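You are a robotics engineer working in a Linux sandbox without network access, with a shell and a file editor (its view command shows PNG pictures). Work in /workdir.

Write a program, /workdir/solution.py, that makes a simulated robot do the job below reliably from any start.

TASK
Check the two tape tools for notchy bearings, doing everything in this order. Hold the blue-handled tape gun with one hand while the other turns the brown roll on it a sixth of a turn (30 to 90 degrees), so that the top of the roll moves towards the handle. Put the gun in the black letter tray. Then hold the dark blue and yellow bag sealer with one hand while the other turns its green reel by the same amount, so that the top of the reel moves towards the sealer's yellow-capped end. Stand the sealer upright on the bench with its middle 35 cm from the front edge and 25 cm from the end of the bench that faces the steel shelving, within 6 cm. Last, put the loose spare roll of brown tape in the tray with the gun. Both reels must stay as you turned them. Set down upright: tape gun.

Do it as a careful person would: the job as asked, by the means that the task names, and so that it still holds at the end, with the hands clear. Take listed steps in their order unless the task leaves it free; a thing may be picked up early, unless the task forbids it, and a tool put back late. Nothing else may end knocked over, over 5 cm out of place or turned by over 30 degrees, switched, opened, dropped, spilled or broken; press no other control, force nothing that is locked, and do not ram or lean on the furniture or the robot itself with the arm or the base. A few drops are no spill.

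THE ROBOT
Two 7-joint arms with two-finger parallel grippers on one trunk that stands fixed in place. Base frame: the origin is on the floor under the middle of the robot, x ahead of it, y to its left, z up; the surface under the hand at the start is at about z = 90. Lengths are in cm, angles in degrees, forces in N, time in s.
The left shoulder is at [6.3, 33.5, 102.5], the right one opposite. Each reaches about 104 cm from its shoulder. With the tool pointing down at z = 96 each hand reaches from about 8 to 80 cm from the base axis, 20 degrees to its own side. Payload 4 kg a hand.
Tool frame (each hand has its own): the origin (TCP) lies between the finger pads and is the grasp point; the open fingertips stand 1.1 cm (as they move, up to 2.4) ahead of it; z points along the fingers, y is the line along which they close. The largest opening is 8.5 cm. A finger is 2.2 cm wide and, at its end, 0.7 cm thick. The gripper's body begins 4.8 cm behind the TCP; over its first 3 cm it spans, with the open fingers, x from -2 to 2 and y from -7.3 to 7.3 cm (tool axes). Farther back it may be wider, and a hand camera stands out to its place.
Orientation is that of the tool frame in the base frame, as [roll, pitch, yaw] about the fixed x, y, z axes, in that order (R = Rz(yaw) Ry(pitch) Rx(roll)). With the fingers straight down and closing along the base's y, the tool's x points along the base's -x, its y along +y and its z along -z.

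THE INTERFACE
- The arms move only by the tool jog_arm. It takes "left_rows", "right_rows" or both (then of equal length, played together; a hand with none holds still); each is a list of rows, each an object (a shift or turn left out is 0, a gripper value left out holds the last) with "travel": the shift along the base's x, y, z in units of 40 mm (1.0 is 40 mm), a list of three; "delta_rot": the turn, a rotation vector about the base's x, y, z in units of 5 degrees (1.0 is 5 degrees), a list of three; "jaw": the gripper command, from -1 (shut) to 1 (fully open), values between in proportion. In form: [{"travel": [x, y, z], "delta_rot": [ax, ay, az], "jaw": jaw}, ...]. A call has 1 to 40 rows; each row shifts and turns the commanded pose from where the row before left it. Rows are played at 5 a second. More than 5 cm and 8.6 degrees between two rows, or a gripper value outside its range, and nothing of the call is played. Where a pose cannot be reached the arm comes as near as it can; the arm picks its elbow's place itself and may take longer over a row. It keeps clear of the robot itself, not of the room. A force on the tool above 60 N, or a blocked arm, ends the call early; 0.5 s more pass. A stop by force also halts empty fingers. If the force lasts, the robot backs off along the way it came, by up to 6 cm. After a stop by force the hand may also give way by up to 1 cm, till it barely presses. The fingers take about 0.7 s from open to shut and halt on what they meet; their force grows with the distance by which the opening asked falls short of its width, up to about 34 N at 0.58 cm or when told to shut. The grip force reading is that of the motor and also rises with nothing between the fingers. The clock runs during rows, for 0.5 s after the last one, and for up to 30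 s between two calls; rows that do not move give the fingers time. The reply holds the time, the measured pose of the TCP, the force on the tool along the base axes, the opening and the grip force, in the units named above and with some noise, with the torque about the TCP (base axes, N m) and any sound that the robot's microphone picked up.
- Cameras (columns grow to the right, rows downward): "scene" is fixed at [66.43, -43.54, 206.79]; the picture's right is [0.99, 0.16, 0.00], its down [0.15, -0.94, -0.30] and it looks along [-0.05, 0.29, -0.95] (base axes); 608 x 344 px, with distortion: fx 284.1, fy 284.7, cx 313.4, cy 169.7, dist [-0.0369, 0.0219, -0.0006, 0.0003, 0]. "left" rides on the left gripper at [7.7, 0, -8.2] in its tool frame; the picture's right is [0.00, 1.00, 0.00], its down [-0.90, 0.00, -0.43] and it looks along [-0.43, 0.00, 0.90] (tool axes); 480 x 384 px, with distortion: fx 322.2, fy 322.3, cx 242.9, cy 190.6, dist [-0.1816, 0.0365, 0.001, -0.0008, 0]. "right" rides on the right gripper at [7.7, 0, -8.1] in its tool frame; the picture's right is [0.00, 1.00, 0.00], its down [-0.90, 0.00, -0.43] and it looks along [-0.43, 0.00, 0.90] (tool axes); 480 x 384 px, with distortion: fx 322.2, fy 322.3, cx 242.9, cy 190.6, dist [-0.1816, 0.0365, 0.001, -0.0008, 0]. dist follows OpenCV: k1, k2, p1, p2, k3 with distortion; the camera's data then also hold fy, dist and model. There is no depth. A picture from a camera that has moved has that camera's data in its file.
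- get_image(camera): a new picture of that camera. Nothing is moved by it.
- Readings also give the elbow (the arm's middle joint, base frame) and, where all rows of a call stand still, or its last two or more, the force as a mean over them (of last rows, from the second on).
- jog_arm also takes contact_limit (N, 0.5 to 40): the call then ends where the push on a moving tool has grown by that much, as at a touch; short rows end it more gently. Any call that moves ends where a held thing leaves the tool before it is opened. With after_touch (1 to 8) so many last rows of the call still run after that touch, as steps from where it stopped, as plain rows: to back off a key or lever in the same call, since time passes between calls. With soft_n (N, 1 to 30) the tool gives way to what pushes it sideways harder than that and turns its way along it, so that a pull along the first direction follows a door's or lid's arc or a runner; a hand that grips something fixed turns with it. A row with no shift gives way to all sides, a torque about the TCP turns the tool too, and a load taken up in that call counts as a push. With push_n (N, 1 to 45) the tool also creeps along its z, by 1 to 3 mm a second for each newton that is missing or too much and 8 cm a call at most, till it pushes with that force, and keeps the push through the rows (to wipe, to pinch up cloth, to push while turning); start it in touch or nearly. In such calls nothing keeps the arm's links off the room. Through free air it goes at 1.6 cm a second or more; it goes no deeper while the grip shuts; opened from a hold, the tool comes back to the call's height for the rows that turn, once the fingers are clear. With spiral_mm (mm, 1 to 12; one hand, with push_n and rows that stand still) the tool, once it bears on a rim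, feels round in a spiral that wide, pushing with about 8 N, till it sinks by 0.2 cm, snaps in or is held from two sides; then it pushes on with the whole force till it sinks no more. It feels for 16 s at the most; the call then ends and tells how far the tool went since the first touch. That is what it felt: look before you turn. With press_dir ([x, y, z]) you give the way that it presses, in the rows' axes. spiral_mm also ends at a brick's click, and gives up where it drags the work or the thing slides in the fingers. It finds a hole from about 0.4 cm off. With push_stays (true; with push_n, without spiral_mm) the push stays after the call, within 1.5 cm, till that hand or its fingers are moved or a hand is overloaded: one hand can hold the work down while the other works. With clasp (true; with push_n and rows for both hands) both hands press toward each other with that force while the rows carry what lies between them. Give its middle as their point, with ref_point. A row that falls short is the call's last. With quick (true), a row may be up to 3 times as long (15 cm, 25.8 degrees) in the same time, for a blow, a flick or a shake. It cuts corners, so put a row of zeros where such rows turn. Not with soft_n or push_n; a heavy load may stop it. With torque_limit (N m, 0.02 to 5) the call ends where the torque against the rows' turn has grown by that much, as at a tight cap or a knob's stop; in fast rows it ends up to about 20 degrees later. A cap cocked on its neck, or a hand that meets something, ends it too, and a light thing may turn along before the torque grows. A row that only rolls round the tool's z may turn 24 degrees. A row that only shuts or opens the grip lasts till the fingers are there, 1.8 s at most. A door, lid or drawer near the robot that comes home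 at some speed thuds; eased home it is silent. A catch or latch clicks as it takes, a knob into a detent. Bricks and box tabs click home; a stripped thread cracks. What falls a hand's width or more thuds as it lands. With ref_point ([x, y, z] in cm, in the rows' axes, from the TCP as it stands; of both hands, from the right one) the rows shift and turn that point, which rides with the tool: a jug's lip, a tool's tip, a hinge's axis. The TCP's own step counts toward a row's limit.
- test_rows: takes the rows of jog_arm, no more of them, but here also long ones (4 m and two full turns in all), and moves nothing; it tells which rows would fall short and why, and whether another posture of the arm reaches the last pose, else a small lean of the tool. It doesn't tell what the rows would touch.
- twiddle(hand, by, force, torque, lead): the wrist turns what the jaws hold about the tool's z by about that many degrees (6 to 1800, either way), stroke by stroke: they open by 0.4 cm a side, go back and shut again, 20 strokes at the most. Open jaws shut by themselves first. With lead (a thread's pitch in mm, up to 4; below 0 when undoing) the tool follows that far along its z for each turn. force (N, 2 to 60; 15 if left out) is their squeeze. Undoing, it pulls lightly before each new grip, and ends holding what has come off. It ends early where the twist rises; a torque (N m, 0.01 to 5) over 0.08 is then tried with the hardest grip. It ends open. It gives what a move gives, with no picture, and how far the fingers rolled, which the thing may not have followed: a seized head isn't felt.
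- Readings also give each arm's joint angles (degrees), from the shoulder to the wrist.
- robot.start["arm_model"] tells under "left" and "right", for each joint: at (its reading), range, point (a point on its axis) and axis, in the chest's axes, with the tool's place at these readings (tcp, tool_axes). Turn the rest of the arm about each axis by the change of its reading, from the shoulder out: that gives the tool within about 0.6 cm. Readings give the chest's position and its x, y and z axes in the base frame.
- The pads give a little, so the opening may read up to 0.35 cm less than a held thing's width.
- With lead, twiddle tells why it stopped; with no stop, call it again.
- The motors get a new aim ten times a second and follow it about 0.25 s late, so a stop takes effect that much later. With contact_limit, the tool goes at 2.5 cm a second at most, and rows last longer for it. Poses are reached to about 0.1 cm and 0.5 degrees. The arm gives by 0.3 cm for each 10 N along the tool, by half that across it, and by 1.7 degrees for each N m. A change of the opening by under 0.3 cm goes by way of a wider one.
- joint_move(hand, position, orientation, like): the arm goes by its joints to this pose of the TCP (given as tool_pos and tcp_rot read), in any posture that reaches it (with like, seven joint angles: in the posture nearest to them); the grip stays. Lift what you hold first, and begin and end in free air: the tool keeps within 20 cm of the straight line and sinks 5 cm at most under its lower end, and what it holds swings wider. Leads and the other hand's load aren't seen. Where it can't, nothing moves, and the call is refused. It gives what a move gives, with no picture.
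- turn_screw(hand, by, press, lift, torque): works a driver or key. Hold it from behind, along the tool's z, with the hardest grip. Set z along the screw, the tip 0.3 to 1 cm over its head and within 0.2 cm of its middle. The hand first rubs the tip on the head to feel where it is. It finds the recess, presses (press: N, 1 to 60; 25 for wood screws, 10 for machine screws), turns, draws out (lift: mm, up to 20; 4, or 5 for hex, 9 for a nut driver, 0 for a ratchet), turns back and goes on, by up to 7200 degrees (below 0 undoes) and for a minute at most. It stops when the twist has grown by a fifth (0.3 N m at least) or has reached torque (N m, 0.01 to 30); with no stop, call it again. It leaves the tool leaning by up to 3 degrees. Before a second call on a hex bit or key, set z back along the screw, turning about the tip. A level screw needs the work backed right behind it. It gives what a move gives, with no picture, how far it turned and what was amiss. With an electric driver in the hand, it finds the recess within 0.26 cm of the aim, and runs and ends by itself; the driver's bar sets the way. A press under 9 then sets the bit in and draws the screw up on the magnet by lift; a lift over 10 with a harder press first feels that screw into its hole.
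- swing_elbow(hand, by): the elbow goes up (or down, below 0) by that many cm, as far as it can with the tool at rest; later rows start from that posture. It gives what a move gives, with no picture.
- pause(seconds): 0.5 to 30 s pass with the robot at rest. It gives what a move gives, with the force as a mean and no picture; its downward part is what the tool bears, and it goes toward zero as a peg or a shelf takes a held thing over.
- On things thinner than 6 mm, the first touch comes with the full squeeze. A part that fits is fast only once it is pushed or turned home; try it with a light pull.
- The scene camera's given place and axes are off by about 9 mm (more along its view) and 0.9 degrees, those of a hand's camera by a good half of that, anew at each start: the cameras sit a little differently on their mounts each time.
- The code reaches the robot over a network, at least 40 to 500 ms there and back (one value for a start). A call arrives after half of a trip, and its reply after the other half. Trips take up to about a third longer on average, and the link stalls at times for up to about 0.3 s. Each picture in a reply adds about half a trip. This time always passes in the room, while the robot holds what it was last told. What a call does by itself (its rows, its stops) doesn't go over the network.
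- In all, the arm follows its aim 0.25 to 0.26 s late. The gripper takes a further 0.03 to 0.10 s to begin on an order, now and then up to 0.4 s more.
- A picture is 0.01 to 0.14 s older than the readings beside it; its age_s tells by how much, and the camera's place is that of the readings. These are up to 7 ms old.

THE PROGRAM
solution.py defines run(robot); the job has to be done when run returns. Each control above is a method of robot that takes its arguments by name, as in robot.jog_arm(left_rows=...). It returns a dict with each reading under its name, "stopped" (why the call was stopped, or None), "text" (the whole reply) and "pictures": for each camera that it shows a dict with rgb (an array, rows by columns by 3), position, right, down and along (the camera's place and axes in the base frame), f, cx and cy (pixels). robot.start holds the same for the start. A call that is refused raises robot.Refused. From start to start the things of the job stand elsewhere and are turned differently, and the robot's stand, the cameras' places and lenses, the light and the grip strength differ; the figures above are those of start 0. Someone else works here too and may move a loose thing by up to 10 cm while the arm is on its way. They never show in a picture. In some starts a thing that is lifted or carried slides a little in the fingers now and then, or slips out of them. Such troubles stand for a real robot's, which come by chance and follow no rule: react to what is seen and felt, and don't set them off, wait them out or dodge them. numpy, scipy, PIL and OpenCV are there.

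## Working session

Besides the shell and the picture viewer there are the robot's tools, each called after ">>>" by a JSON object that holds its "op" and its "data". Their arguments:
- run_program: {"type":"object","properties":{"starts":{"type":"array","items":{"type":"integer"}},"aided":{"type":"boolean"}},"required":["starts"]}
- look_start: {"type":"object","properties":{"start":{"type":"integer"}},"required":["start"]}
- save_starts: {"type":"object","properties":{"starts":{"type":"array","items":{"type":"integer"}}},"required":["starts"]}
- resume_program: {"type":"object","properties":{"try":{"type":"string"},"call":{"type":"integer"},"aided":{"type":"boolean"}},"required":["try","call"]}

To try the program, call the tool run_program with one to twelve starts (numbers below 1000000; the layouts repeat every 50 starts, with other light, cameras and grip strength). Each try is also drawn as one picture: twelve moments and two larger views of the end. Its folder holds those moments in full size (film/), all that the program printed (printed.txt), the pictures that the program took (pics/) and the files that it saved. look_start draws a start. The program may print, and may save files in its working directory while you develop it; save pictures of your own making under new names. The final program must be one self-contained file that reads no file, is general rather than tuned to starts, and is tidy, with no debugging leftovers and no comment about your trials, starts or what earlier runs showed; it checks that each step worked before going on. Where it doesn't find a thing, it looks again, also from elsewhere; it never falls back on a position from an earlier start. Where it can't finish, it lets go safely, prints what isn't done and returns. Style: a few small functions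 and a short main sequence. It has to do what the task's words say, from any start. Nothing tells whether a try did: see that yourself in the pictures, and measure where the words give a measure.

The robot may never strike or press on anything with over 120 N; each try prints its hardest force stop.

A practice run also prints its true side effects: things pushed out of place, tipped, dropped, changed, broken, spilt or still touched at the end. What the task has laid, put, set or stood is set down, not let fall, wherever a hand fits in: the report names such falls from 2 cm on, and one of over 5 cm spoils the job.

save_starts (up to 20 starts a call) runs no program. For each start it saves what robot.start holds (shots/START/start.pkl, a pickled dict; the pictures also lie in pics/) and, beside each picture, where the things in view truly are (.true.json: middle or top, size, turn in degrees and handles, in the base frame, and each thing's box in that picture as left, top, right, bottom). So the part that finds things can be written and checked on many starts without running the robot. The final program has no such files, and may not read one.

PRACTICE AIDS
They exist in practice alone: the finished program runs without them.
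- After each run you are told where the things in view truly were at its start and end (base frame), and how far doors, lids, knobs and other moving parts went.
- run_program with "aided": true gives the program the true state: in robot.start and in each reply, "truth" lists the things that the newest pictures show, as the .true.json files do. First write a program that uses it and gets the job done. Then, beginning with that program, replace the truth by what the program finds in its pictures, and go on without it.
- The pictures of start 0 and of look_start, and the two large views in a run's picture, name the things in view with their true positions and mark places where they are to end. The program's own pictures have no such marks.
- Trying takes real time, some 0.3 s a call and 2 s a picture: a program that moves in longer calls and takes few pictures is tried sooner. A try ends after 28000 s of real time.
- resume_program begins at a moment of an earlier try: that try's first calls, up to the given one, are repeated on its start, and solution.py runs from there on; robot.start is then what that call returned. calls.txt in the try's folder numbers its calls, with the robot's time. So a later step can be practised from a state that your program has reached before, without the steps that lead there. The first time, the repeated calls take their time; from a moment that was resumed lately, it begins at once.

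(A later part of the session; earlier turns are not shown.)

```bash
cd /workdir && cat src/d_plan.py
```

```text
# ---------------------------------------------------------------- reach and clearance

UPPER_ARM, FOREARM, WRIST_TO_TCP = 42.08, 31.43, 30.95
FULL_REACH = 72.6
CLEAR_Z = BENCH_Z + 19   # a hand this high is above everything within reach
TRAVEL_Z = BENCH_Z + 28


def shoulder(hand):
    return np.array([6.2, 33.5 * SIDE[hand], 102.5])


def wrist(tool):
    return tool[..., :3, 3] - WRIST_TO_TCP * tool[..., :3, 2]


def posture(hand, tool):
    """Joint angles that reach a tool pose with the elbow up, and the elbow's place."""
    x, z = tool[..., :3, 0], tool[..., :3, 2]
    w = wrist(tool) - shoulder(hand)
    span = np.clip(length(w), 11, UPPER_ARM + FOREARM - 0.1)
    heading = np.arctan2(w[..., 1], w[..., 0])
    bend = np.arccos((span ** 2 - UPPER_ARM ** 2 - FOREARM ** 2) / (2 * UPPER_ARM * FOREARM))
    pitch = np.arccos(w[..., 2] / length(w)) - np.arctan2(FOREARM * np.sin(bend), UPPER_ARM + FOREARM * np.cos(bend))
    upper, fore = (np.stack([np.cos(heading) * np.sin(a), np.sin(heading) * np.sin(a), np.cos(a)], -1)
                   for a in (pitch, pitch + bend))
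    hinge = np.stack([-np.sin(heading), np.cos(heading), 0 * heading], -1)
    axis = np.cross(fore, z)
    outward = np.cross(z, axis)
    twist = np.arctan2(dot(np.cross(hinge, axis), fore), dot(hinge, axis))
    roll = np.arctan2(dot(np.cross(outward, x), z), dot(outward, x))
    flex = np.arccos(np.clip(dot(fore, z), -1, 1))
    side = SIDE[hand]
    joints = np.stack([-side * heading, pitch, 0 * pitch, bend, side * twist, flex, side * roll], -1)
    return np.degrees(joints), shoulder(hand) + UPPER_ARM * upper


def strain(hand, tool):
    """0 for an easy pose, growing towards the arm's limits, infinite beyond them."""
    joints = abs(posture(hand, tool)[0])
    span = length(wrist(tool) - shoulder(hand))
    used = np.stack([(span - 62) / (FULL_REACH - 62), (38 - span) / 9, (26 - wrist(tool)[..., 0]) / 10,
                     (joints[..., 4] - 80) / 45, (joints[..., 5] - 95) / 14, (30 - joints[..., 5]) / 18,
                     (joints[..., 6] - 110) / 45], -1).clip(0)
    return np.where(used.max(-1) > 1, np.inf, (used ** 2).sum(-1))


def raised(hand, tool, height):
    """The tool pose lifted to at least this height, and drawn in as far as the reach demands."""
    tool = moved(tool, UP * np.maximum(height - tool[..., 2, 3:], 0))
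    w = wrist(tool) - shoulder(hand)
    allowed = np.sqrt(np.maximum((FULL_REACH - 2) ** 2 - w[..., 2:] ** 2, 0))
    level = w * (1, 1, 0)
    return moved(tool, level * np.minimum(allowed / length(level)[..., None] - 1, 0))


def eased(hand, tool):
    """The tool pose, drawn in towards the shoulder until the arm has some play."""
    inward = (shoulder(hand) - wrist(tool)) * (1, 1, 0)
    steps = np.arange(25.0)
    tools = moved(np.tile(tool, (25, 1, 1)), steps[:, None] * inward / length(inward))
    return tools[np.argmin(strain(hand, tools) + 0.08 * steps)]


def way_out(hand, tool):
    """Two poses by which open fingers leave a grip: just off the thing, then above everything."""
    y = tool[..., :3, 1]
    off = moved(tool, 4.5 * (UP - y * y[..., 2:]))
    back = np.maximum(CLEAR_Z - off[..., 2, 3:], 3) / np.maximum(-off[..., 2:3, 2], 0.5)
    return off, raised(hand, moved(off, -back * off[..., :3, 2]), CLEAR_Z)


CAMERA = shift(7.7, 0, -8.15) @ spin("y", -25.5) @ spin("z", 90)  # in the tool frame


def viewing(hand, tool, target):
    """A pose, turned like this one, from which the hand's camera has the target in full view."""
    camera = tool @ CAMERA
    ray = camera[:3, 2] - 0.1 * camera[:3, 1]
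    return eased(hand, raised(hand, moved(tool, target - 28 * ray - camera[:3, 3]), CLEAR_Z + 1))


def overview(hand):
    return standing(47, 23 * SIDE[hand], -90, BENCH_Z + 42) @ spin("x", 45) @ DOWN


def fingertip(opening):
    """How far the fingertips stand ahead of the TCP."""
    return 2.35 - 1.25 * (opening / 8.5) ** 2


def hand_balls(opening):
    """Balls (x, y, z, radius) that cover the gripper, its camera and the wrist."""
    half, tip = opening / 2, fingertip(opening)
    finger = [(half + 0.35, tip - 0.45, 0.5), (half + 0.6, tip - 2, 0.7),
              (half + 1.1, tip - 3.8, 1.1), (half * 0.55 + 3.4, -4.2, 1.2), (5.9, -6.6, 1.4)]
    balls = [(x * (1.2 - min(r, 1.2)), side * y, z, r) for y, z, r in finger for x in (-1, 1) for side in (-1, 1)]
    balls += [(0, y, -6.8, 2.3) for y in (-3, 0, 3)] + [(0, 0, z, 4.5) for z in range(-12, -33, -4)]
    balls += [(8.3, 0, -9.5, 2.5), (6.5, -2.5, -17, 3), (6.5, 2.5, -17, 3)]
    return np.unique(np.array(balls, float), axis=0)


def arm_balls(hand, tool, opening):
    balls = hand_balls(opening)
    elbow = posture(hand, tool)[1]
    links = np.vstack([np.linspace(shoulder(hand), elbow, 8), np.linspace(elbow, wrist(tool), 7)])
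    return np.vstack([apply(tool, balls[:, :3]), links]), np.r_[balls[:, 3], np.full(len(links), 5.0)]


def outline(thing):
    """Points round a thing's footprint, in its own frame."""
    points = []
    for x, y, half_x, half_y, radius, _ in thing.blocks:
        corners = np.array([(1, 1), (-1, 1), (-1, -1), (1, -1), (1, 1)]) * (half_x, half_y)
        edge = np.vstack([np.linspace(a, b, int(length(b - a) / 1.5) + 1, endpoint=False)
                          for a, b in zip(corners, corners[1:])])
        core = edge.clip(radius - corners[0], corners[0] - radius)
        edge = core + (edge - core) * radius / np.maximum(length(edge - core), 1e-6)[:, None]
        points.append(np.c_[edge + (x, y), np.zeros(len(edge))])
    return np.vstack(points)


def distance_to(things, points):
    """Distance of each point from the nearest of these things."""
    nearest = np.full(points.shape[:-1], 99.0)
    for thing in things:
        local = apply(np.linalg.inv(thing.pose), points)
        for x, y, half_x, half_y, radius, top in thing.blocks:
            aside = np.hypot(np.maximum(abs(local[..., 0] - x) - half_x + radius, 0),
                             np.maximum(abs(local[..., 1] - y) - half_y + radius, 0)) - radius
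            nearest = np.minimum(nearest, np.hypot(np.maximum(aside, 0), np.maximum(local[..., 2] - top, 0)))
    return nearest


def hand_gap(things, tool, opening):
    balls = hand_balls(opening)
    centres = apply(tool, balls[:, :3])
    return (np.minimum(distance_to(things, centres), centres[..., 2] - BENCH_Z + 0.5) - balls[:, 3]).min(-1)


def crowding(gap, least, ample):
    """0 with ample room, growing as the gap narrows, infinite below the least."""
    return np.where(gap < least, np.inf, 3 * (np.maximum(ample - gap, 0) / (ample - least)) ** 2)


def grip_costs(hand, poses, grip, others):
    """How awkward it is to take or leave a thing that stands at these poses."""
    tool = poses @ grip.pose
    cost = strain(hand, tool)
    fine = np.isfinite(cost)
    if fine.any():
        at = tool[fine]
        off, above = way_out(hand, at)
        stages = [at, (at + off) / 2, off, (2 * off + above) / 3, (off + 2 * above) / 3]
        gap = np.min([hand_gap(others, stage, grip.opening) for stage in stages], 0)
        cost[fine] += crowding(gap, 0.6, 2.0) + (strain(hand, off) + strain(hand, above)) / 4
    return cost


# ---------------------------------------------------------------- planning

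@dataclass
class Carry:
    hand: str
    grip: Grip
    goal: np.ndarray  # the pose in which the thing is set down
    cost: float
    easy = 16.0       # the cost up to which no better spot is looked for


@dataclass
class Turn:
    hand: str         # the one that holds
    grip: Grip
    finger: np.ndarray  # the other hand's pose in mid-stroke, in the thing's frame
    cost: float
    easy = 7.0


def other(hand):
    return HANDS[hand == "left"]


def carry_path(hand, thing, grip, start, goal, others):
    """The cheapest way for a held thing that stays low and clear, with its cost."""
    best, best_cost = None, np.inf
    a, b = start[:3, 3], goal[:3, 3]
    turn = wrap(yaw_of(goal) - yaw_of(start))
    part = np.linspace(0, 1, int(max(length(b - a) / 2.5, abs(turn) / 8)) + 4)
    aside = np.cross(UP, b - a) / max(length(b - a), 1)
    footprint = outline(thing)
    heights = BENCH_Z + np.array([2.5, 7.5, 9.2, 18.0] if grip.lifts else [0.6])
    for yaw, bow in product((turn, turn - np.copysign(360, turn)), (0, -8, 8, -16, 16)):
        places = a + part[:, None] * (b - a) + bow * np.sin(np.pi * part)[:, None] * aside
        levels = standing(places[:, 0], places[:, 1], yaw_of(start) + yaw * part, heights[:, None])
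        gaps = np.minimum(distance_to(others, apply(levels, footprint)).min(-1),
                          hand_gap(others, levels @ grip.pose, grip.width))
        free = gaps > np.minimum(2.0, gaps[0, [0, -1]].min() - 0.3).clip(0.8)
        free = np.logical_and.accumulate(free[::-1])[::-1]
        if not free[-1].all():
            continue
        level = free.argmax(0)
        level = np.maximum(level[1:], level[:-1])
        steps = np.arange(len(level))
        path = np.stack([levels[level, steps], levels[level, steps + 1]], 1).reshape(-1, 4, 4)
        roll = posture(hand, path @ grip.pose)[0][:, 6]
        cost = (strain(hand, path @ grip.pose).max() / 2 + abs(bow) / 16 + abs(yaw) / 180
                + (heights[level] - heights[0]).max() / 4 + (heights[level] - heights[0]).mean() / 4)
        if cost < best_cost and abs(np.diff(roll)).max() < 60:
            best, best_cost = path, cost
    return best, best_cost


def plan_carry(thing, start, goals, goal_costs, others):
    """Choose a hand, a grip and one of the goals, or return None."""
    options = []
    goal_costs = goal_costs + abs(wrap(yaw_of(goals) - yaw_of(start))) / 180
    for hand, grips in product(HANDS, thing.grips):
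        if not grips.lifts and max(start[2, 3], goals[:, 2, 3].max()) > BENCH_Z + 0.1:
            continue
        taking = grips.cost + grip_costs(hand, start, grips, others)
        for g in np.argsort(taking)[:min(24, np.isfinite(taking).sum())]:
            cost = taking[g] + goal_costs + grip_costs(hand, goals, grips[g], others)
            options += [(cost[k], hand, grips[g], goals[k]) for k in np.argsort(cost)[:3] if np.isfinite(cost[k])]
    best = None
    for rank, (cost, hand, grip, goal) in enumerate(sorted(options, key=lambda option: option[0])[:30]):
        if best and rank > 5:
            break
        path, path_cost = carry_path(hand, thing, grip, start, goal, others)
        if path is not None and (best is None or cost + path_cost < best.cost):
            best = Carry(hand, grip, goal, cost + path_cost)
    return best


WANTED_TURN = 60.0  # degrees


def reel_stroke(reel, finger, degrees):
    """The way of a shut fingertip that rolls the reel's top towards -y: tool poses and the rim's
    normals, in the thing's frame. The tip bears with one edge, then flat, then with the other edge."""
    middle = np.arctan2(finger[1, 3] - reel.y, finger[2, 3] - reel.z)
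    tangent = np.array([0, np.cos(middle), -np.sin(middle)])
    flat = 1.1 * abs(tangent @ finger[:3, 0]) + 0.7 * abs(tangent @ finger[:3, 1])
    along = np.linspace(1, -1, 9) * reel.radius * np.radians(degrees) / 2
    angle = middle + (along - along.clip(-flat, flat)) / reel.radius
    normals = np.stack([0 * angle, np.sin(angle), np.cos(angle)], -1)
    offsets = reel.radius * (normals - normals[4]) + along.clip(-flat, flat)[:, None] * tangent
    return moved(np.tile(finger, (9, 1, 1)), offsets), normals


def finger_way(hand, tools, normals):
    """Poses by which the turning hand comes to the rim and leaves it again."""
    near, off = moved(tools[0], 2.5 * normals[0]), moved(tools[-1], 2.5 * normals[-1])
    away = -5 * tools[0, :3, 2]
    return raised(hand, moved(near, away), CLEAR_Z), near, off, raised(hand, moved(off, away), CLEAR_Z)


def plan_turn(thing, pose, others):
    """Choose the holding hand, its grip and the pose of the turning hand, or return None."""
    reel = thing.reel
    angle, lean, roll = grid((35, 50), range(-reel.max_lean, reel.max_lean + 1, 15), (-90, 0, 90))
    fingers = (shift(0, reel.y, reel.z) @ spin("x", -angle) @ shift(z=reel.radius + 0.6 * abs(np.sin(np.radians(lean))))
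               @ spin("y", lean) @ spin("z", roll + 180) @ DOWN @ shift(z=-fingertip(0)))
    fingers[:, 0, 3] = np.sin(np.radians(lean)) * (fingertip(0) + 0.4)
    best = None
    for hand, grips in product(HANDS, thing.grips):
        turner = other(hand)
        holding = grips.cost + grip_costs(hand, pose, grips, others)
        costs = holding[:, None] + abs(lean) / 20 + 0.3 * (roll == 0) + strain(turner, pose @ fingers)
        for index in np.argsort(costs, None)[:40]:
            g, f = np.unravel_index(index, costs.shape)
            if not costs[g, f] < (best.cost if best else np.inf):
                break
            tools, normals = reel_stroke(reel, fingers[f], WANTED_TURN)
            tools, normals = pose @ tools, normals @ pose[:3, :3].T
            way = np.array([tools[0], tools[-1], *finger_way(turner, tools, normals)])
            held, held_radii = arm_balls(hand, pose @ grips.pose[g], grips.width)
            apart = min((length(centres[:, None] - held) - radii[:, None] - held_radii).min()
                        for centres, radii in (arm_balls(turner, tool, 0) for tool in way))
            cost = (costs[g, f] + strain(turner, way).max() / 2 + crowding(apart, 2.5, 6.0)
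                    + crowding(hand_gap(others, way, 0).min(), 1.5, 3.0))
            if cost < (best.cost if best else np.inf):
                best = Turn(hand, grips[g], fingers[f], cost)
    return best


def bench_spots(thing, corner, others, xs, ys, yaws):
    """Poses on the free bench, given from its corner, and how crowded each is."""
    spots = corner @ standing(*grid(xs, ys, yaws), 0.0)
    points = apply(spots, outline(thing))
    gap = np.minimum(distance_to(others, points).min(-1), apply(np.linalg.inv(corner), points)[..., :2].min((-1, -2)))
    for item in others:
        half = np.max([np.abs(block[:2]) + block[2:4] for block in item.blocks], 0)
        gap[(abs(apply(np.linalg.inv(item.pose), spots[:, :3, 3])[:, :2]) < half).all(-1)] = 0
    cost = crowding(gap, 2.0, 5.0)
    return spots[np.isfinite(cost)], cost[np.isfinite(cost)]


def plan_relay(thing, corner, others, plan_next):
    """A carry to a free spot on the bench from which the next step can be done, or None."""
    spots, costs = bench_spots(thing, corner, others, range(10, 36, 5), range(20, 86, 5), range(0, 360, 20))
    costs += length(spots[:, :3, 3] - thing.pose[:3, 3]) / 30 + abs(wrap(yaw_of(spots) - yaw_of(thing.pose))) / 180
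    for hand in HANDS:
        costs += (thing.grips[0].cost + strain(hand, spots[:, None] @ thing.grips[0].pose)).min(-1).clip(0, 6)
    best, found = None, 0
    for k in np.argsort(costs)[:150]:
        carry = plan_carry(thing, thing.pose, spots[k:k + 1], costs[k:k + 1], others)
        following = carry and plan_next(spots[k])
        if following:
            carry.cost += following.cost
            best = carry if best is None or carry.cost < best.cost else best
            found += 1
            if found == 6:
                break
    return best


def tray_spots(thing, tray, others, yaws):
    """Poses on the tray's floor, and how crowded each is."""
    x, y, yaw = grid(np.arange(-7.5, 8, 1.25), np.arange(-10, 10.1, 2), yaws)
    local = standing(x, y, yaw, TRAY_FLOOR[2])
    points = apply(local, outline(thing))
    gap = np.minimum((TRAY_FLOOR[:2] - abs(points[..., :2])).min((-1, -2)),
                     distance_to(others, apply(tray.pose, points)).min(-1))
    cost = crowding(gap, 1.0, 3.0)
    return tray.pose @ local[np.isfinite(cost)], cost[np.isfinite(cost)]


def cost_to_follow(thing, spots, follower, tray):
    """For each of a thing's spots in the tray, how awkward it is to put the follower in as well."""
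    places, costs = tray_spots(follower, tray, [], [0])
    grips = follower.grips[0]
    costs = costs[:, None] + grips.cost + np.minimum(*(grip_costs(h, places[:, None], grips, [tray]) for h in HANDS))
    place, grip = np.nonzero(np.isfinite(costs) & (costs <= np.sort(costs)[:, 5:6]))
    tools, costs = places[place] @ grips.pose[grip], costs[place, grip]
    footprints = apply(places, outline(follower))
    result = np.full(len(spots), np.inf)
    for k, spot in enumerate(spots):
        there = [replace(thing, pose=spot)]
        cost = costs + crowding(distance_to(there, footprints).min(-1), 1.5, 3.0)[place]
        fine = np.argsort(cost)[:min(np.isfinite(cost).sum(), 20)]
        if len(fine):
            gap = np.minimum(*(hand_gap(there, moved(tools[fine], UP * h), grips.opening) for h in (0, 4.5)))
            result[k] = (cost[fine] + crowding(gap, 1.2, 2.5)).min()
    return result
```

```bash
cd /workdir && cat src/d2_vision.py
```

```text
# ---------------------------------------------------------------- seeing

def ramp(value, low, high):
    return np.clip((value - low) / (high - low), 0, 1)


def balanced(rgb):
    """Hue, saturation and brightness, with the bench's bright neutral tone taken as white."""
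    image = cv2.GaussianBlur(rgb.astype(np.float32), (0, 0), 0.6) + 1
    pixels = image[::4, ::4].reshape(-1, 3)
    pixels = pixels[pixels.min(1) > 0.72 * pixels.max(1)]
    level = pixels.mean(1)
    usable = pixels[(level > 0.7 * np.percentile(level, 90)) & (pixels.max(1) < 250)]
    cast = np.median(usable / usable.mean(1, keepdims=True), 0) if len(usable) > 50 else 1
    return cv2.split(cv2.cvtColor((image / cast / np.percentile(level, 85)).astype(np.float32), cv2.COLOR_RGB2HSV))


def colour_evidence(hue, saturation, brightness):
    """For each colour and pixel, from -1 (surely not that colour) to 1 (surely)."""
    def near(centre, spread):
        return ramp(abs(hue - centre), spread + 8, spread)

    lit = ramp(brightness, 0.1, 0.16)
    likely = [np.full_like(hue, 0.5),
              near(42, 16) * ramp(saturation, 0.14, 0.34) * lit,
              near(212, 12) * ramp(saturation, 0.25, 0.5) * ramp(brightness, 0.16, 0.28),
              near(145, 25) * ramp(saturation, 0.25, 0.5) * lit,
              ramp(brightness, 0.62, 0.36)]
    likely[DARK] *= 1 - np.maximum(likely[TAN], likely[GREEN])
    return 2 * np.array(likely) - 1


class View:
    """A picture without its distortion, as evidence of colours, and its camera."""

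    def __init__(self, picture, mount=np.eye(4)):
        self.matrix = np.array([[picture["f"], 0, picture["cx"]], [0, picture["fy"], picture["cy"]], [0, 0, 1.0]])
        self.matrix[:2, 2] += 40
        self.size = np.array(picture["rgb"].shape[1::-1]) + 80
        lens = self.matrix - [[0, 0, 40], [0, 0, 40], [0, 0, 0]]
        maps = cv2.initUndistortRectifyMap(lens, np.array(picture["dist"], float), None, self.matrix,
                                           tuple(self.size), cv2.CV_32FC1)
        tones = balanced(picture["rgb"])
        self.brightness = cv2.remap(tones[2], *maps, cv2.INTER_LINEAR, borderValue=np.nan)
        self.evidence = np.array([cv2.remap(layer, *maps, cv2.INTER_LINEAR) for layer in colour_evidence(*tones)])
        self.pose = shift(*picture["position"])
        axes = np.column_stack([picture[axis] for axis in ("right", "down", "along")])
        self.pose[:3, :3] = Rotation.from_matrix(axes).as_matrix()
        self.pose = self.pose @ mount

    def project(self, points):
        """Pixels and depths of points in the base frame."""
        local = (points - self.pose[:3, 3]) @ self.pose[:3, :3]
        depth = np.maximum(local[..., 2], 1.0)
        return local[..., :2] / depth[..., None] * self.matrix.diagonal()[:2] + self.matrix[:2, 2], depth

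    def point_at(self, pixel, height):
        ray = self.pose[:3, :3] @ np.linalg.solve(self.matrix, np.r_[pixel, 1])
        return self.pose[:3, 3] + ray * (height - self.pose[2, 3]) / min(ray[2], -0.05)

    def hide_arm(self, hand, tool, opening):
        """Take no evidence from where this arm is in the picture."""
        shown = np.ones(self.size[::-1], np.uint8)
        centres, radii = arm_balls(hand, tool, opening)
        for pixel, depth, radius in zip(*self.project(centres), radii):
            if depth > radius + 2:
                cv2.circle(shown, tuple(int(v) for v in pixel), int(self.matrix[0, 0] * radius / depth), 0, -1)
        for piece in finger_pieces(opening):
            pixels, depths = self.project(apply(tool, piece))
            if depths.min() > 1:
                cv2.fillConvexPoly(shown, cv2.convexHull(np.int32(pixels)), 0)
        self.evidence *= shown
        self.brightness[shown == 0] = np.nan

    def draw(self, thing, pose):
        """The colour that each pixel of a window would have (-1 beside the thing), and that window."""
        eye = (self.pose[:3, 3] - pose[:3, 3]) @ pose[:3, :3]
        seen = [(part.colour, self.project(apply(pose, part.corners))[0]) for part in thing.parts
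                if (eye - part.corners[0]) @ part.facing >= 0]
        pixels = np.vstack([corners for _, corners in seen])
        low = np.clip(pixels.min(0) - 6, 0, self.size - 1).astype(int)
        high = np.clip(pixels.max(0) + 6, low + 1, self.size).astype(int)
        colours = np.full((high - low)[::-1], -1, np.int8)
        for colour, corners in seen:
            cv2.fillConvexPoly(colours, cv2.convexHull(np.int32((corners - low) * 16)), colour, cv2.LINE_8, 4)
        return colours, np.s_[low[1]:high[1], low[0]:high[0]]

    def support(self, thing, pose):
        """Per colour, the summed evidence under the thing's image and the most that it could be."""
        colours, window = self.draw(thing, pose)
        sums = np.zeros((2, len(self.evidence)))
        for colour in {part.colour for part in thing.parts} - {PLAIN}:
            values = self.evidence[colour][window][colours == colour]
            sums[:, colour] = values.sum(), np.count_nonzero(values)
        return sums

    def claim(self, thing):
        """Take no more evidence from where a thing has been found."""
        colours, window = self.draw(thing, thing.pose)
        self.evidence[(slice(None), *window)] *= cv2.dilate(np.uint8(colours >= 0), np.ones((5, 5), np.uint8)) == 0


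def finger_pieces(opening):
    """The corners of convex pieces that cover the fingers, in the tool frame."""
    half, tip = opening / 2, fingertip(opening)
    pad = box((-1.2, 1.2), (half - 0.15, half + 0.9), (tip + 0.1, tip - 3.8))
    knuckle = box((-1.6, 1.6), (half + 0.5, half + 2.3), (tip - 3.0, tip - 5.0))
    root = box((-2, 2), (1.5 + half / 3, 7.3), (-6.5, -6.5))
    return [np.vstack(piece) * (1, side, 1) for piece in ((pad, knuckle), (knuckle, root)) for side in (-1, 1)]


TIP_CORNERS = np.array([(0.87, -4.26, 1.0), (0.87, 4.26, 1.0)])


def tip_pixels(views, tool):
    backdrop = np.nan_to_num(np.fmax.reduce([view.brightness for view in views]), nan=1).clip(0, 0.7)
    template = cv2.fillConvexPoly(np.ones((40, 32), np.float32), np.int32([(0, 10), (20, 10), (25, 39), (0, 39)]), 0)
    found = []
    for (u, v), flip in zip(np.int32(views[-1].project(apply(tool, TIP_CORNERS))[0]), (1, -1)):
        window = backdrop[v - 50:v + 70, u - 60:u + 61][:, ::flip]
        match = cv2.matchTemplate(np.ascontiguousarray(window), template, cv2.TM_CCOEFF)
        row, column = np.unravel_index(match.argmax(), match.shape)
        found.append((u + flip * (column - 40), v + row - 40))
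    return np.array(found, float)


def mount_error(views, tool):
    """How a hand's camera really sits, from where its views (the last from this tool pose)
    show the inner corners of the wide open fingers."""
    seen, view = tip_pixels(views, tool), views[-1]

    def mount(change):
        return shift(*change[:3]) @ spin("x", change[3]) @ spin("y", change[4]) @ spin("z", change[5])

    def misfit(change):
        tips = apply(view.pose @ np.linalg.inv(view.pose @ mount(change)) @ tool, TIP_CORNERS)
        return np.r_[(view.project(tips)[0] - seen).ravel(), change / 0.4]

    return mount(least_squares(misfit, np.zeros(6)).x)


WEIGHTS = np.array([0, 1, 1.5, 3, 0.5])


def score(views, thing, pose):
    return sum(view.support(thing, pose)[0] for view in views) @ WEIGHTS


def agreement(views, thing, pose):
    """From -1 to 1, how well the worst of the thing's visible colours is borne out."""
    found, most = sum(view.support(thing, pose) for view in views)
    return (found / (most + 10))[most > 0.03 * most.sum()].min() if most.sum() > 100 else -1


def on_the_bench(pose, change):
    return standing(*(pose @ [change[0], change[1], 0, 1])[:2], 5 * change[2], 0) @ moved(pose, -pose[:3, 3] * (1, 1, 0))


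def refine(views, thing, pose, steps, vary=on_the_bench):
    """The pose near this one that fits the views best."""
    for step in steps:
        simplex = step * (np.eye(4, 3) - 0.25)
        best = minimize(lambda change: -score(views, thing, vary(pose, change)), np.zeros(3), method="Nelder-Mead",
                        options={"initial_simplex": simplex, "xatol": step / 12, "fatol": np.inf, "maxfev": 70})
        pose = vary(pose, best.x)
    return pose


def patches(view, colour):
    """The middles of the largest patches of a colour."""
    mask = np.uint8(view.evidence[colour] > 0)
    if colour == DARK:
        mask = cv2.morphologyEx(mask, cv2.MORPH_OPEN, np.ones((15, 15), np.uint8))
    _, _, stats, middles = cv2.connectedComponentsWithStats(mask)
    areas = stats[1:, cv2.CC_STAT_AREA]
    return [middles[1 + k] for k in np.argsort(-areas)[:10] if areas[k] > 8]


def search(views, thing, corner):
    """The pose on the bench that fits the views best, or None."""
    colour, mark = thing.mark
    guesses = []
    for view in views:
        for pixel in patches(view, colour):
            x, y, _ = place = view.point_at(pixel, BENCH_Z + mark[2])
            ahead, along, _ = apply(np.linalg.inv(corner), place[None])[0]
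            if -6 < ahead < 66 and -6 < along < 112:
                poses = standing(x, y, np.arange(0, 360, 15 if any(mark[:2]) or colour == DARK else 360)) @ shift(-mark[0], -mark[1])
                guesses.append(max(((score(views, thing, pose), pose) for pose in poses), key=lambda guess: guess[0]))
    poses = [pose for _, pose in sorted(guesses, key=lambda guess: -guess[0])[:4]]
    if colour == DARK:
        poses = [pose @ spin("z", turn) for pose in poses[:2] for turn in (0, 90, 180, 270)]
    poses = [refine(views, thing, pose, [3]) for pose in poses]
    poses = [pose for pose in poses if agreement(views, thing, pose) > -0.2]
    return refine(views, thing, max(poses, key=lambda pose: score(views, thing, pose)), [1.5, 0.5]) if poses else None


def edge_line(views, origin, yaws, offsets, along):
    """The pose of the innermost straight line beyond which the bench's top gives way to something
    darker. Lines run along y and are tried at falling x, in frames turned about this origin."""
    best, best_step = None, 0.12
    for yaw in yaws:
        frame = origin @ spin("z", yaw)
        points = apply(frame, np.stack(np.broadcast_arrays(offsets[:, None], along, 0), -1))
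        tones = np.hstack([cv2.remap(view.brightness, np.float32(view.project(points)[0]), None, cv2.INTER_LINEAR,
                                     borderValue=np.nan) for view in views])
        steps = 1 - np.maximum(tones[4:], 0.01) / np.maximum(tones[:-4], 0.01)
        known = np.isfinite(steps)
        steps = np.where(known & (tones[:-4] > 0.6), steps.clip(-0.3, 0.3), 0).sum(1) / np.maximum(known.sum(1), 25)
        if steps.max() > best_step:
            first = np.argmax(steps > 0.75 * steps.max())
            near = np.arange(first, min(first + 5, len(steps)))
            best, best_step = frame @ shift(np.average(offsets[near + 2], weights=steps[near].clip(0) ** 4)), steps.max()
    return best


def bench_corner(views):
    """The frame at the bench's front corner at the shelving end, to the robot's right, or None."""
    front = edge_line(views, standing(0, 0, 0), np.arange(-8, 8.1, 0.5), np.arange(62, 20, -0.5), np.arange(-40, 41.0))
    if front is None:
        return None
    end = edge_line(views, front, [90], np.arange(-25, -90, -0.5), np.arange(-55, -4.0))
    return None if end is None else end @ spin("z", -90)
```

```bash
cd /workdir && cat src/e_act.py
```

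```text
# ---------------------------------------------------------------- the arms

class Arms:
    """The robot's controls in terms of poses, with its latest readings."""

    def __init__(self, robot):
        self.robot = robot
        self.reading = robot.start

    def call(self, control, **arguments):
        try:
            reply = getattr(self.robot, control)(**arguments)
        except self.robot.Refused as refusal:
            raise Trouble(f"{control} was refused: {refusal}") from None
        if "left_tool_pos" in reply:
            self.reading = reply
        return reply

    def pose(self, hand):
        pose = shift(*self.reading[f"{hand}_tool_pos"])
        pose[:3, :3] = Rotation.from_euler("xyz", self.reading[f"{hand}_tcp_rot"], degrees=True).as_matrix()
        return pose

    def is_at(self, hand, pose, within=1.0):
        at = self.pose(hand)
        return length(at[:3, 3] - pose[:3, 3]) < within and length(rotation_between(at, pose)) < 4 * within

    def width(self, hand):
        return self.reading[f"{hand}_gripper_width"]

    def force(self, hand):
        """The force on the hand, as a mean over a short rest."""
        return np.array(self.call("pause", seconds=0.5)[f"{hand}_force"])

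    def fingers(self, hand, width):
        if width == 0 or abs(width - self.width(hand)) > 0.3:
            self.call("jog_arm", **{f"{hand}_rows": [{"jaw": float(np.clip(width / 4.26 - 1, -1, 1))}]})

    def jog(self, hand, poses, speed, start=None, **options):
        """Move along straight legs at this speed in cm/s; return why the robot stopped, if it did."""
        rows, at = [], self.pose(hand) if start is None else start
        for pose in poses:
            travel, turn = pose[:3, 3] - at[:3, 3], rotation_between(at, pose)
            count = int(np.ceil(max(length(travel) / (speed / 5), length(turn) / min(8, speed * 0.7)) - 1e-6))
            rows += [{"travel": (travel / count / 4).tolist(), "delta_rot": (turn / count / 5).tolist()}
                     for _ in range(count)]
            at = pose
        for first in range(0, len(rows), 40):
            stopped = self.call("jog_arm", **{f"{hand}_rows": rows[first:first + 40]}, **options)["stopped"]
            if stopped:
                return stopped
        return None

    def follow(self, hand, poses, speed=15, **options):
        """Jog through these poses and make sure of having arrived."""
        stopped = self.jog(hand, poses, speed, **options)
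        if stopped or not self.is_at(hand, poses[-1]):
            raise Trouble(f"the {hand} hand did not arrive: {stopped or 'out of reach'}")

    def swing(self, hand, goal):
        angles = Rotation.from_matrix(goal[:3, :3]).as_euler("xyz", degrees=True)
        self.call("joint_move", hand=hand, position=goal[:3, 3].tolist(), orientation=angles.tolist(),
                  like=posture(hand, goal)[0].tolist())

    def travel(self, hand, goal):
        """Take an empty hand that is clear of the things to another such pose, by a way high over them."""
        if self.is_at(hand, goal, 0.5):
            return
        if self.pose(hand)[2, 3] < TRAVEL_Z - 1:
            self.jog(hand, [eased(hand, raised(hand, self.pose(hand), TRAVEL_Z))], 20)
        over = eased(hand, raised(hand, goal, TRAVEL_Z))
        try:
            self.swing(hand, over)
        except Trouble:
            self.swing(hand, overview(hand))
            self.swing(hand, over)
        if not self.is_at(hand, goal, 0.5):
            self.follow(hand, [goal], 20)

    def park(self, hand):
        self.travel(hand, standing(33, 47 * SIDE[hand], -90, TRAVEL_Z + 4) @ spin("x", 15) @ DOWN)


# ---------------------------------------------------------------- handling

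def holds(arms, plan):
    return abs(arms.width(plan.hand) - plan.grip.width) < 0.45


def grasp(cell, thing, plan):
    """Bring the open fingers round the thing, with a last look on the way, and shut them."""
    arms, hand, grip = cell.arms, plan.hand, plan.grip
    off, above = way_out(hand, thing.pose @ grip.pose)
    arms.follow(hand, [above])
    arms.fingers(hand, grip.opening)
    cell.confirm(thing, hand)
    arms.follow(hand, [off], 2.5, contact_limit=5)
    cell.confirm(thing, hand)
    arms.follow(hand, [thing.pose @ grip.pose], 2.5, contact_limit=7)
    arms.fingers(hand, 0)
    if not holds(arms, plan):
        raise Trouble(f"the fingers closed on {arms.width(hand):.1f} cm, not on the {thing.name}")


def release(arms, plan):
    """Open the fingers, unless they are shut on nothing, and draw the hand clear."""
    if arms.width(plan.hand) > 0.3:
        arms.fingers(plan.hand, max(plan.grip.opening, arms.width(plan.hand) + 1.5))
    off, above = way_out(plan.hand, arms.pose(plan.hand))
    arms.jog(plan.hand, [off], 8)
    arms.jog(plan.hand, [above], 15)


def set_down(arms, thing, plan, pose):
    """Lower the held thing until it is felt to stand, which must be at about this pose's height."""
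    tool = pose @ plan.grip.pose
    touched = arms.jog(plan.hand, [moved(tool, -1.5 * UP)], 2, contact_limit=thing.weight + 2)
    if not touched or arms.pose(plan.hand)[2, 3] > tool[2, 3] + 3:
        raise Trouble(f"the {thing.name} did not come to stand where it should")
    thing.pose = pose


def carry(cell, thing, plan):
    """Lift the held thing, take it to its goal leg by leg and set it down. If something goes
    wrong on the way, it is set down at the last free place."""
    arms, hand, grip = cell.arms, plan.hand, plan.grip
    path, _ = carry_path(hand, thing, grip, thing.pose, plan.goal, cell.besides(thing))
    if path is None:
        raise Trouble(f"there is no free way for the {thing.name}")
    behind = path[:1]
    try:
        arms.follow(hand, behind @ grip.pose, 5)
        for leg in np.array_split(path, len(path) // 8 + 1):
            cell.peek(hand, "held")
            arms.follow(hand, leg @ grip.pose, 12)
            behind = np.concatenate([behind, leg])
            if grip.lifts and -arms.force(hand)[2] < thing.weight / 2 - 1:
                raise Trouble(f"the {thing.name} has slid down in the fingers")
        cell.peek(hand, "over")
        set_down(arms, thing, plan, plan.goal)
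    except Trouble:
        if arms.width(hand) > 0.3:
            back = behind[np.flatnonzero(behind[:, 2, 3] == path[0, 2, 3])[-1]:][::-1]
            arms.jog(hand, back @ grip.pose, 8)
            set_down(arms, thing, plan, standing(*back[-1, :2, 3], yaw_of(back[-1]), thing.pose[2, 3]))
        raise


def bear_on(arms, hand, reel, tool, normal, idle):
    """Adjust the fingertip's push on the rim to well above what the reel's drag needs."""
    for _ in range(6):
        force = arms.force(hand) - idle
        push = force @ normal
        drag = length(force - push * normal)
        excess = push - np.clip(2.2 * drag, reel.push, 20)
        print("   reel push %.1f drag %.1f" % (push, drag))
        if abs(excess) < 1.5:
            return
        arms.jog(hand, [moved(tool, normal * np.clip(0.05 * excess, -0.3, 0.3))], 1, start=tool)
    raise Trouble("the fingertip does not bear steadily on the reel")


def turn_reel(cell, thing, plan):
    """Roll the reel with the free hand's shut fingertips, counting the turn as it goes."""
    arms, hand, reel = cell.arms, other(plan.hand), thing.reel
    degrees = WANTED_TURN - reel.turned
    tools, normals = reel_stroke(reel, plan.finger, degrees)
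    tools, normals = thing.pose @ tools, normals @ thing.pose[:3, :3].T
    before, near, _, after = finger_way(hand, tools, normals)
    arms.travel(hand, before)
    cell.peek(hand, "before")
    arms.fingers(hand, 0)
    normal = normals[0]
    try:
        arms.follow(hand, [near], 2.5, contact_limit=5)
        idle = arms.force(hand)
        if not arms.jog(hand, [moved(tools[0], -1.5 * normal)], 1, contact_limit=3):
            raise Trouble(f"the fingertips did not meet the reel of the {thing.name}")
        bear_on(arms, hand, reel, tools[0], normal, idle)
        for last, tool, normal in zip(tools, tools[1:], normals[1:]):
            arms.jog(hand, [tool], 1, start=last)
            reel.turned += degrees / (len(tools) - 1)
            bear_on(arms, hand, reel, tool, normal, idle)
    finally:
        arms.jog(hand, [moved(arms.pose(hand), 2.5 * normal)], 3)
        arms.jog(hand, [after], 15)
        arms.fingers(hand, 8.5)
        cell.peek(hand, "after")
        arms.park(hand)


# ---------------------------------------------------------------- the job

def choose(cell, thing, plan_for):
    """The plan for a step, or a carry to a better spot if the step is too awkward from here."""
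    plan = plan_for(thing.pose)
    if plan is None or plan.cost > plan.easy:
        relay = plan_relay(thing, cell.corner, cell.besides(thing), plan_for)
        if relay and (plan is None or plan_for(relay.goal).cost < plan.cost - 3):
            return relay
    if plan is None:
        raise Trouble(f"no hand can do this with the {thing.name} where it stands")
    return plan


def attempt(cell, thing, plan):
    """Look closely, take hold, turn or carry, let go and look at the outcome."""
    planned = thing.pose
    cell.arms.park(other(plan.hand))
    cell.look_at(thing, plan)
    if length(thing.pose[:3, 3] - planned[:3, 3]) > 2:
        return
    try:
        grasp(cell, thing, plan)
        (turn_reel if isinstance(plan, Turn) else carry)(cell, thing, plan)
    finally:
        release(cell.arms, plan)
    cell.look_at(thing, plan)


def perform(cell, thing, planner, done):
    """Work on a thing until the step is seen to be done, with a fresh survey after any trouble."""
    for _ in range(10):
        if done():
            return
        try:
            attempt(cell, thing, choose(cell, thing, planner()))
        except Trouble as trouble:
            print(f"Looking again, since {trouble}.")
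            cell.survey()
    if not done():
        raise GiveUp(f"the {thing.name} could not be handled")


def check_reel(cell, thing):
    def planner():
        return lambda pose: plan_turn(thing, pose, cell.besides(thing))

    perform(cell, thing, planner, lambda: thing.reel.turned > WANTED_TURN - 10)


def in_tray(thing, tray):
    points = apply(np.linalg.inv(tray.pose) @ thing.pose, outline(thing))
    return (abs(points[:, :2]) < TRAY_FLOOR[:2] + 2).all()


def put_in_tray(cell, thing, follower=None):
    def planner():
        rest = [t for t in cell.besides(thing) if t not in (cell.tray, follower)]
        spots, costs = tray_spots(thing, cell.tray, rest, range(0, 360, 10 if follower else 30))
        if follower:
            costs += cost_to_follow(thing, spots, follower, cell.tray).clip(0, 25)
        return lambda pose: plan_carry(thing, pose, spots, costs, cell.besides(thing))

    perform(cell, thing, planner, lambda: in_tray(thing, cell.tray))


def stand_on_bench(cell, thing, from_front, from_end):
    def planner():
        spots, costs = bench_spots(thing, cell.corner, cell.besides(thing), [from_front], [from_end], range(0, 360, 15))
        return lambda pose: plan_carry(thing, pose, spots, costs, cell.besides(thing))

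    goal = cell.corner @ shift(from_front, from_end)
    perform(cell, thing, planner, lambda: length(thing.pose[:2, 3] - goal[:2, 3]) < 3)


def run(robot):
    cell = Cell(robot)
    cell.survey()
    check_reel(cell, cell.gun)
    put_in_tray(cell, cell.gun, cell.roll)
    check_reel(cell, cell.sealer)
    stand_on_bench(cell, cell.sealer, 35, 25)
    put_in_tray(cell, cell.roll)
    cell.survey()
```

```bash
cd /workdir && cat dev/tune.py dev/vt.py dev/vlocal.py dev/logarms.py dev/truthcell.py dev/build_aided.sh
```

```text
exec(open('/workdir/dev/vt.py').read().split("if __name__")[0])
import json
def gun(p):
    head=slab(-2.8,2.3,[(3.7,10),(0.2,3.5),(0.8,9.5),(2.8,11.4),(4.3,4)])
    return [Part(BLUE,np.array([(x,y,z+p['hs']*(y+5)) for y in (p['h0'],p['h1']) for x,z in arc(p['hx'],p['hz'],p['hr'],p['ha'],180-p['ha'],7)])),
      Part(PLAIN,head),Part(TAN,slab(p['x0'],p['x1'],arc(p['y'],p['z'],p['r']))),Part(PLAIN,head,(0,-1,0)),
      Part(PLAIN,slab(-2.8,-3.2,[(0.5,3.4),(1.5,9.9),(8.5,14),(11.4,9.8),(8.5,2.8),(7,1),(5,0.9)]),(-1,0,0)),
      Part(PLAIN,slab(2.3,2.5,arc(p['y'],p['z'],3.8)),(1,0,0))]
G=dict(hs=0.25,h0=-10.4,h1=-0.4,hx=-0.1,hz=3.65,hr=1.5,ha=20,x0=-2.5,x1=2.3,y=8.3,z=10.2,r=4.1)
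def sealer(p):
    outline=[(p['y0'],0),(p['y0'],13.7),(-5.7,p['top']),(8.6,p['top2']),(p['y1'],0)]
    block=slab(1.1,p['bx'],[(-8.1,p['bz']),(-8.1,5.4),(-5,6.8),(1.5,5.8),(1.5,p['bz']-1)])
    parts=[Part(DARK,box((-p['fx'],p['fx']),(p['y0'],p['y1']),(0,0.3))),Part(TAN,block),Part(DARK,slab(-p['px'],p['px'],outline)),Part(PLAIN,slab(-0.8,0.8,[(-7.4,p['top']-0.3),(-5.7,p['top']),(8.6,p['top2'])])),
      Part(GREEN,slab(-p['gx'],p['gx'],arc(p['gy'],p['gz'],p['gr'],p['a0'],p['a1']))),
      Part(TAN,slab(-p['cx'],p['cx'],[(p['c0'],p['cz0']),(p['c1'],p['cz1']),(p['c2'],p['cz2'])]))]
    for s in(-1,1): parts+=[Part(PLAIN,slab(0.7*s,1.1*s,arc(p['gy'],p['gz'],3.5,count=13)),(s,0,0)),Part(DARK,slab(s*p['px'],s*p['px'],outline),(s,0,0))]
    return parts+[Part(TAN,block,(1,0,0))]
S=dict(y0=-11.4,y1=8.6,top=15.3,top2=12.8,bx=2.2,bz=2,fx=3.85,px=1.1,gx=0.65,gy=9.05,gz=9.5,gr=4.0,a0=-30,a1=130,cx=0.9,c0=-11.3,cz0=13.8,c1=-8,cz1=15.4,c2=-7.4,cz2=14.2)
def roll(p): return [Part(TAN,np.array([(x,y,z) for r in (p['ri'],p['ro']) for x,y in arc(0,0,r,a,a+24,3) for z in (p['z0'],p['z1'])])) for a in range(0,360,24)]
R=dict(ri=3.8,ro=5.4,z0=0,z1=4.8)
def tray(p):
    return [Part(DARK,box((-p['x'],p['x']),(p['y0'],p['y1']),(0,0.4))),Part(DARK,box((-p['x'],p['x']),(p['y1']-0.3,p['y1']),(0,p['hb'])))]+[Part(DARK,box((s*p['x'],s*(p['x']-0.3)),(p['y2'],p['y1']),(0,p['h']))) for s in(-1,1)]
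T=dict(x=12.75,y0=-17.25,y1=17.25,y2=-17.25,h=6.5,hb=6.5)
data=[]
for s in range(50):
    st=load(f'shots/{s}/start.pkl')
    for h in HANDS:
        w=View(st['pictures'][h]); Tp=toolpose(st,h); px=tip_pixels([w],Tp)
        if abs(px[0,1]-px[1,1])>4: continue
        v={'pic':st['pictures'][h],'last':st,'truth':{t['name']:t for t in json.load(open(f'shots/{s}/pics/000_{h}.true.json'))['things']}}
        data.append((v,mkview(v,mount_error([w],Tp))))
for f in sorted(glob.glob('runs/01[1-9]*/v*.pkl')):
    if any(k in f for k in('look','confirm','t_survey')): v=load(f); data.append((v,mkview(v)))
for th,fn,P in [(tape_gun(),gun,G),(bag_sealer(),sealer,S),(spare_roll(),roll,R),(letter_tray(),tray,T)]:
    if th.name.split()[1] not in sys.argv[1:]: continue
    th.parts=fn(P); D=[]
    for v,w in data:
        if NAMES[th.name] in v['truth'] and v['truth'][NAMES[th.name]].get('tilt',0)<2:
            pose=truepose(v,th); most=w.support(th,pose)[1].sum()
            if most>1500 and agreement([w],th,pose)>-0.1: D.append((w,pose,1/most))
    def total(p): th.parts=fn(p); return np.mean([score([w],th,pose)*k for w,pose,k in D])
    best=total(P); print(th.name,len(D),best)
    for step in(0.3,0.3,0.15,0.15,0.07,0.07):
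        for k in P:
            u=step*(25 if k in('ha','a0','a1') else 0.1 if k=='hs' else 1)
            for sg in(1,-1):
                q={**P,k:P[k]+sg*u}; t=total(q)
                if t>best+1e-4: best=t; P=q; break
    print(best,{k:round(v,2) for k,v in P.items()},flush=True)
import sys,glob,pickle,time
exec(''.join(open(f'/workdir/src/{n}.py').read() for n in ['a_geom','b_models','d_plan','d2_vision']))
sys.path.insert(0,'/workdir/dev')
from mont import mont
NAMES={'tape gun':'tape gun','bag sealer':'bag neck sealer','spare roll':'parcel tape roll','letter tray':'returns card tray'}
def load(f):
    v=pickle.load(open(f,'rb'))
    if 'pic' in v: v['f']=f
    return v
def toolpose(r,h):
    p=shift(*r[h+'_tool_pos']); p[:3,:3]=Rotation.from_euler('xyz',r[h+'_tcp_rot'],degrees=True).as_matrix(); return p
_M={}
def mount(f,cam):
    import os,re
    d=os.path.dirname(f)
    if cam=='scene': return np.eye(4)
    if (d,cam) not in _M:
        vs=[load(g) for g in sorted(glob.glob(d+f'/v*_{cam}_survey.pkl'))]
        n=int(re.search(r'start(\d+)',d).group(1)); ws=[]
        if os.path.exists(d+f'/start_{cam}.pkl'): ws=[View(load(d+f'/start_{cam}.pkl'))]
        elif n<50: ws=[View(load(f'/workdir/shots/{n}/start.pkl')['pictures'][cam])]
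        _M[d,cam]=mount_error(ws+[View(vs[0]['pic'])],toolpose(vs[0]['last'],cam))
    return _M[d,cam]
def mkview(v,M=None):
    w=View(v['pic'],mount(v['f'],v['cam']) if M is None else M)
    for h in HANDS: w.hide_arm(h,toolpose(v['last'],h),v['last'][h+'_gripper_width'])
    return w
def truepose(v,th):
    t=v['truth'][NAMES[th.name]]; return standing(t['centre'][0],t['centre'][1],t['yaw'],t['foot_top_z'][0])
def things(): return [bag_sealer(),tape_gun(),spare_roll(),letter_tray()]
def und(v,w):
    p=v['pic']; lens=np.array([[p['f'],0,p['cx']],[0,p['fy'],p['cy']],[0,0,1.]])
    m=cv2.initUndistortRectifyMap(lens,np.array(p['dist'],float),None,w.matrix,tuple(w.size),cv2.CV_32FC1); return cv2.remap(p['rgb'],*m,cv2.INTER_LINEAR)
COL=np.array([(255,255,255),(255,0,255),(0,255,255),(255,0,0),(255,255,0)],np.uint8)
def overlay(im,w,th,pose):
    c,win=w.draw(th,pose); sub=im[win]
    for k in range(5):
        m=np.uint8(c==k); e=m-cv2.erode(m,np.ones((3,3),np.uint8)); sub[e>0]=COL[k]
    return im
def evim(w):
    e=(w.evidence+1)/2; im=np.zeros(e.shape[1:]+(3,))+e[DARK][...,None]*[0,0,0]+(1-e[DARK])[...,None]*[200,200,200]
    for k,c in((TAN,(255,160,0)),(BLUE,(0,0,255)),(GREEN,(0,200,0))): im=im*(1-e[k][...,None])+e[k][...,None]*c
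    im[w.evidence[DARK]==0]=(120,0,120); return im.astype(np.uint8)
def err(th,a,b):
    d=np.linalg.inv(b)@a; return np.round([d[0,3],d[1,3],0 if th.name=='spare roll' else yaw_of(d)],2)
if __name__=='__main__':
    ims=[]
    for f in sum([sorted(glob.glob(a)) for a in sys.argv[3:]],[]):
        v=load(f); w=mkview(v); im=und(v,w)
        for th in things():
            if NAMES[th.name] in v['truth']: overlay(im,w,th,truepose(v,th))
        cv2.putText(im,f.split('/')[-1][:-4],(3,18),0,0.6,(255,0,0),2); ims+=[im,evim(w)]
    mont(ims,int(sys.argv[1]),'/workdir/dev/out.png',float(sys.argv[2]))
exec(open('/workdir/dev/vt.py').read().split("if __name__")[0])
T={t.name.split()[1]:t for t in things()}; R={}; rng=np.random.default_rng(0); quiet='-q' in sys.argv
for f in sum([sorted(glob.glob(a)) for a in sys.argv[1:] if a!='-q'],[]):
    tag=f.split('_')[-1][:-4]
    if not tag.startswith(('look','confirm')): continue
    v=load(f); th=T[tag.split('-')[1]]; w=mkview(v); p0=truepose(v,th); t0=time.time()
    if v['truth'][NAMES[th.name]]['tilt']>3: continue
    p=refine([w],th,on_the_bench(p0,rng.normal(0,0.6,3)),[1.5,0.5]); e=err(th,p,p0); R.setdefault(tag,[]).append(e); a=agreement([w],th,p)
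    if not quiet or abs(e[:2]).max()>0.6 or abs(e[2])>3 or a<0.4: print(f[5:-4],e,'agree %.2f true %.2f'%(a,agreement([w],th,p0)),'%.2fs'%(time.time()-t0))
for k,e in R.items(): print(k,len(e),np.mean(e,0).round(2),np.std(e,0).round(2))
if not quiet:
  for k,M in _M.items(): print(k,M[:3,3].round(2),Rotation.from_matrix(M[:3,:3]).as_rotvec(degrees=True).round(2))
import pickle
NAMES={'tape gun':'tape gun','bag sealer':'bag neck sealer','spare roll':'parcel tape roll','letter tray':'returns card tray'}
class LogArms(Arms):
    def __init__(s,robot):
        super().__init__(robot); s.truth={}; s.shown={}; s.n=0; s.calls=0; s.take(robot.start)
    def take(s,rep):
        ch=[]
        for t in rep.get('truth',[]):
            s.truth[t['name']]=t; o=s.shown.setdefault(t['name'],t)
            if 'centre' in t and t['name'] in NAMES.values() and (np.abs(np.subtract(o['centre'],t['centre'])).max()>0.25 or abs(wrap(o['yaw']-t['yaw']))>1.5 or abs(o['tilt']-t['tilt'])>1.5): ch.append('%s %s y%s t%s'%(t['name'][:8],t['centre'],t['yaw'],t['tilt'])); s.shown[t['name']]=t
            if 'now' in t and 'reel' in t['name'] and abs(o['now']-t['now'])>0.3: ch.append('%s now %s'%(t['name'],t['now'])); s.shown[t['name']]=t
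        return ch
    def call(s,control,**a):
        s.calls+=1
        try: rep=super().call(control,**a)
        except Trouble as e: print('#%d REFUSED'%s.calls,e,a); raise
        ch=s.take(rep)
        h=a.get('hand') or ('left' if 'left_rows' in a else 'right' if 'right_rows' in a else None) or getattr(s,'lasthand',None); s.lasthand=h
        r=s.reading
        print('#%d %.1f %s'%(s.calls,r['time_s'],control[:3]),*((h[0],np.round(r[h+'_tool_pos'],1).tolist(),'F',r[h+'_force'],'w',r[h+'_gripper_width']) if h and control!='get_image' else ()),'STOP '+rep['stopped'].split('):')[-1][:60] if rep['stopped'] else '',*['>>'+c for c in ch],*['%s=%s'%(k,str(v)[:90]) for k,v in rep.items() if not k.startswith(('left','right','chest','stopped','taken')) and k not in('text','time_s','truth','pictures')])
        return rep
    def snap(s,cam,tag):
        rep=s.call('get_image',camera=cam); s.keep(rep['pictures'][cam],cam,tag)
    def keep(s,pic,cam,tag):
        pickle.dump({'pic':pic,'truth':dict(s.truth),'cam':cam,'tag':tag,'last':{k:v for k,v in s.reading.items() if k not in('pictures','truth','arm_model')}},open(f'v{s.n:03d}_{cam}_{tag}.pkl','wb')); s.n+=1
class Cell:
    def __init__(s,robot):
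        s.arms=LogArms(robot); s.things=s.gun,s.sealer,s.roll,s.tray=tape_gun(),bag_sealer(),spare_roll(),letter_tray()
    def besides(s,t): return [x for x in s.things if x is not t]
    def update(s,things=None):
        for th in things or s.things:
            t=s.arms.truth[NAMES[th.name]]; th.pose=standing(t['centre'][0],t['centre'][1],t['yaw'],90.4 if t['foot_top_z'][0]>90.25 and th is not s.tray else 90.0)
            if t['tilt']>12: raise GiveUp('TIPPED '+str(t))
        b=s.arms.truth['packing bench end']['top']; s.corner=standing(b[0]-43.5,b[1]-21.5,0)
    def survey(s):
        for h in HANDS: s.arms.travel(h,overview(h)); s.arms.fingers(h,8.6)
        for c in('left','right','scene'): s.arms.snap(c,'survey')
        s.update()
    def look_at(s,thing,plan):
        print('LOOK',thing.name,type(plan).__name__,plan.hand,round(plan.cost,1),plan.grip.width,np.round(plan.goal[:3,3],1) if isinstance(plan,Carry) else '')
        s.arms.fingers(plan.hand,8.6)
        s.arms.travel(plan.hand,viewing(plan.hand,thing.pose@plan.grip.pose,thing.pose[:3,3]+UP*thing.blocks[0][5]*0.6))
        s.name=thing.name.split()[1]; s.arms.snap(plan.hand,'look-'+s.name); s.update([thing])
    def confirm(s,thing,hand):
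        old=thing.pose; s.arms.snap(hand,'confirm-'+s.name); s.update([thing])
        if length(old[:3,3]-thing.pose[:3,3])>1: raise Trouble('it has been moved')
    def peek(s,h,tag): s.arms.snap(h,tag+'-'+s.name)
cd /workdir; cat src/a_geom.py src/b_models.py src/d_plan.py src/e_act.py dev/logarms.py dev/truthcell.py $@ > solution.py; python -c "import ast;ast.parse(open('solution.py').read())"
```

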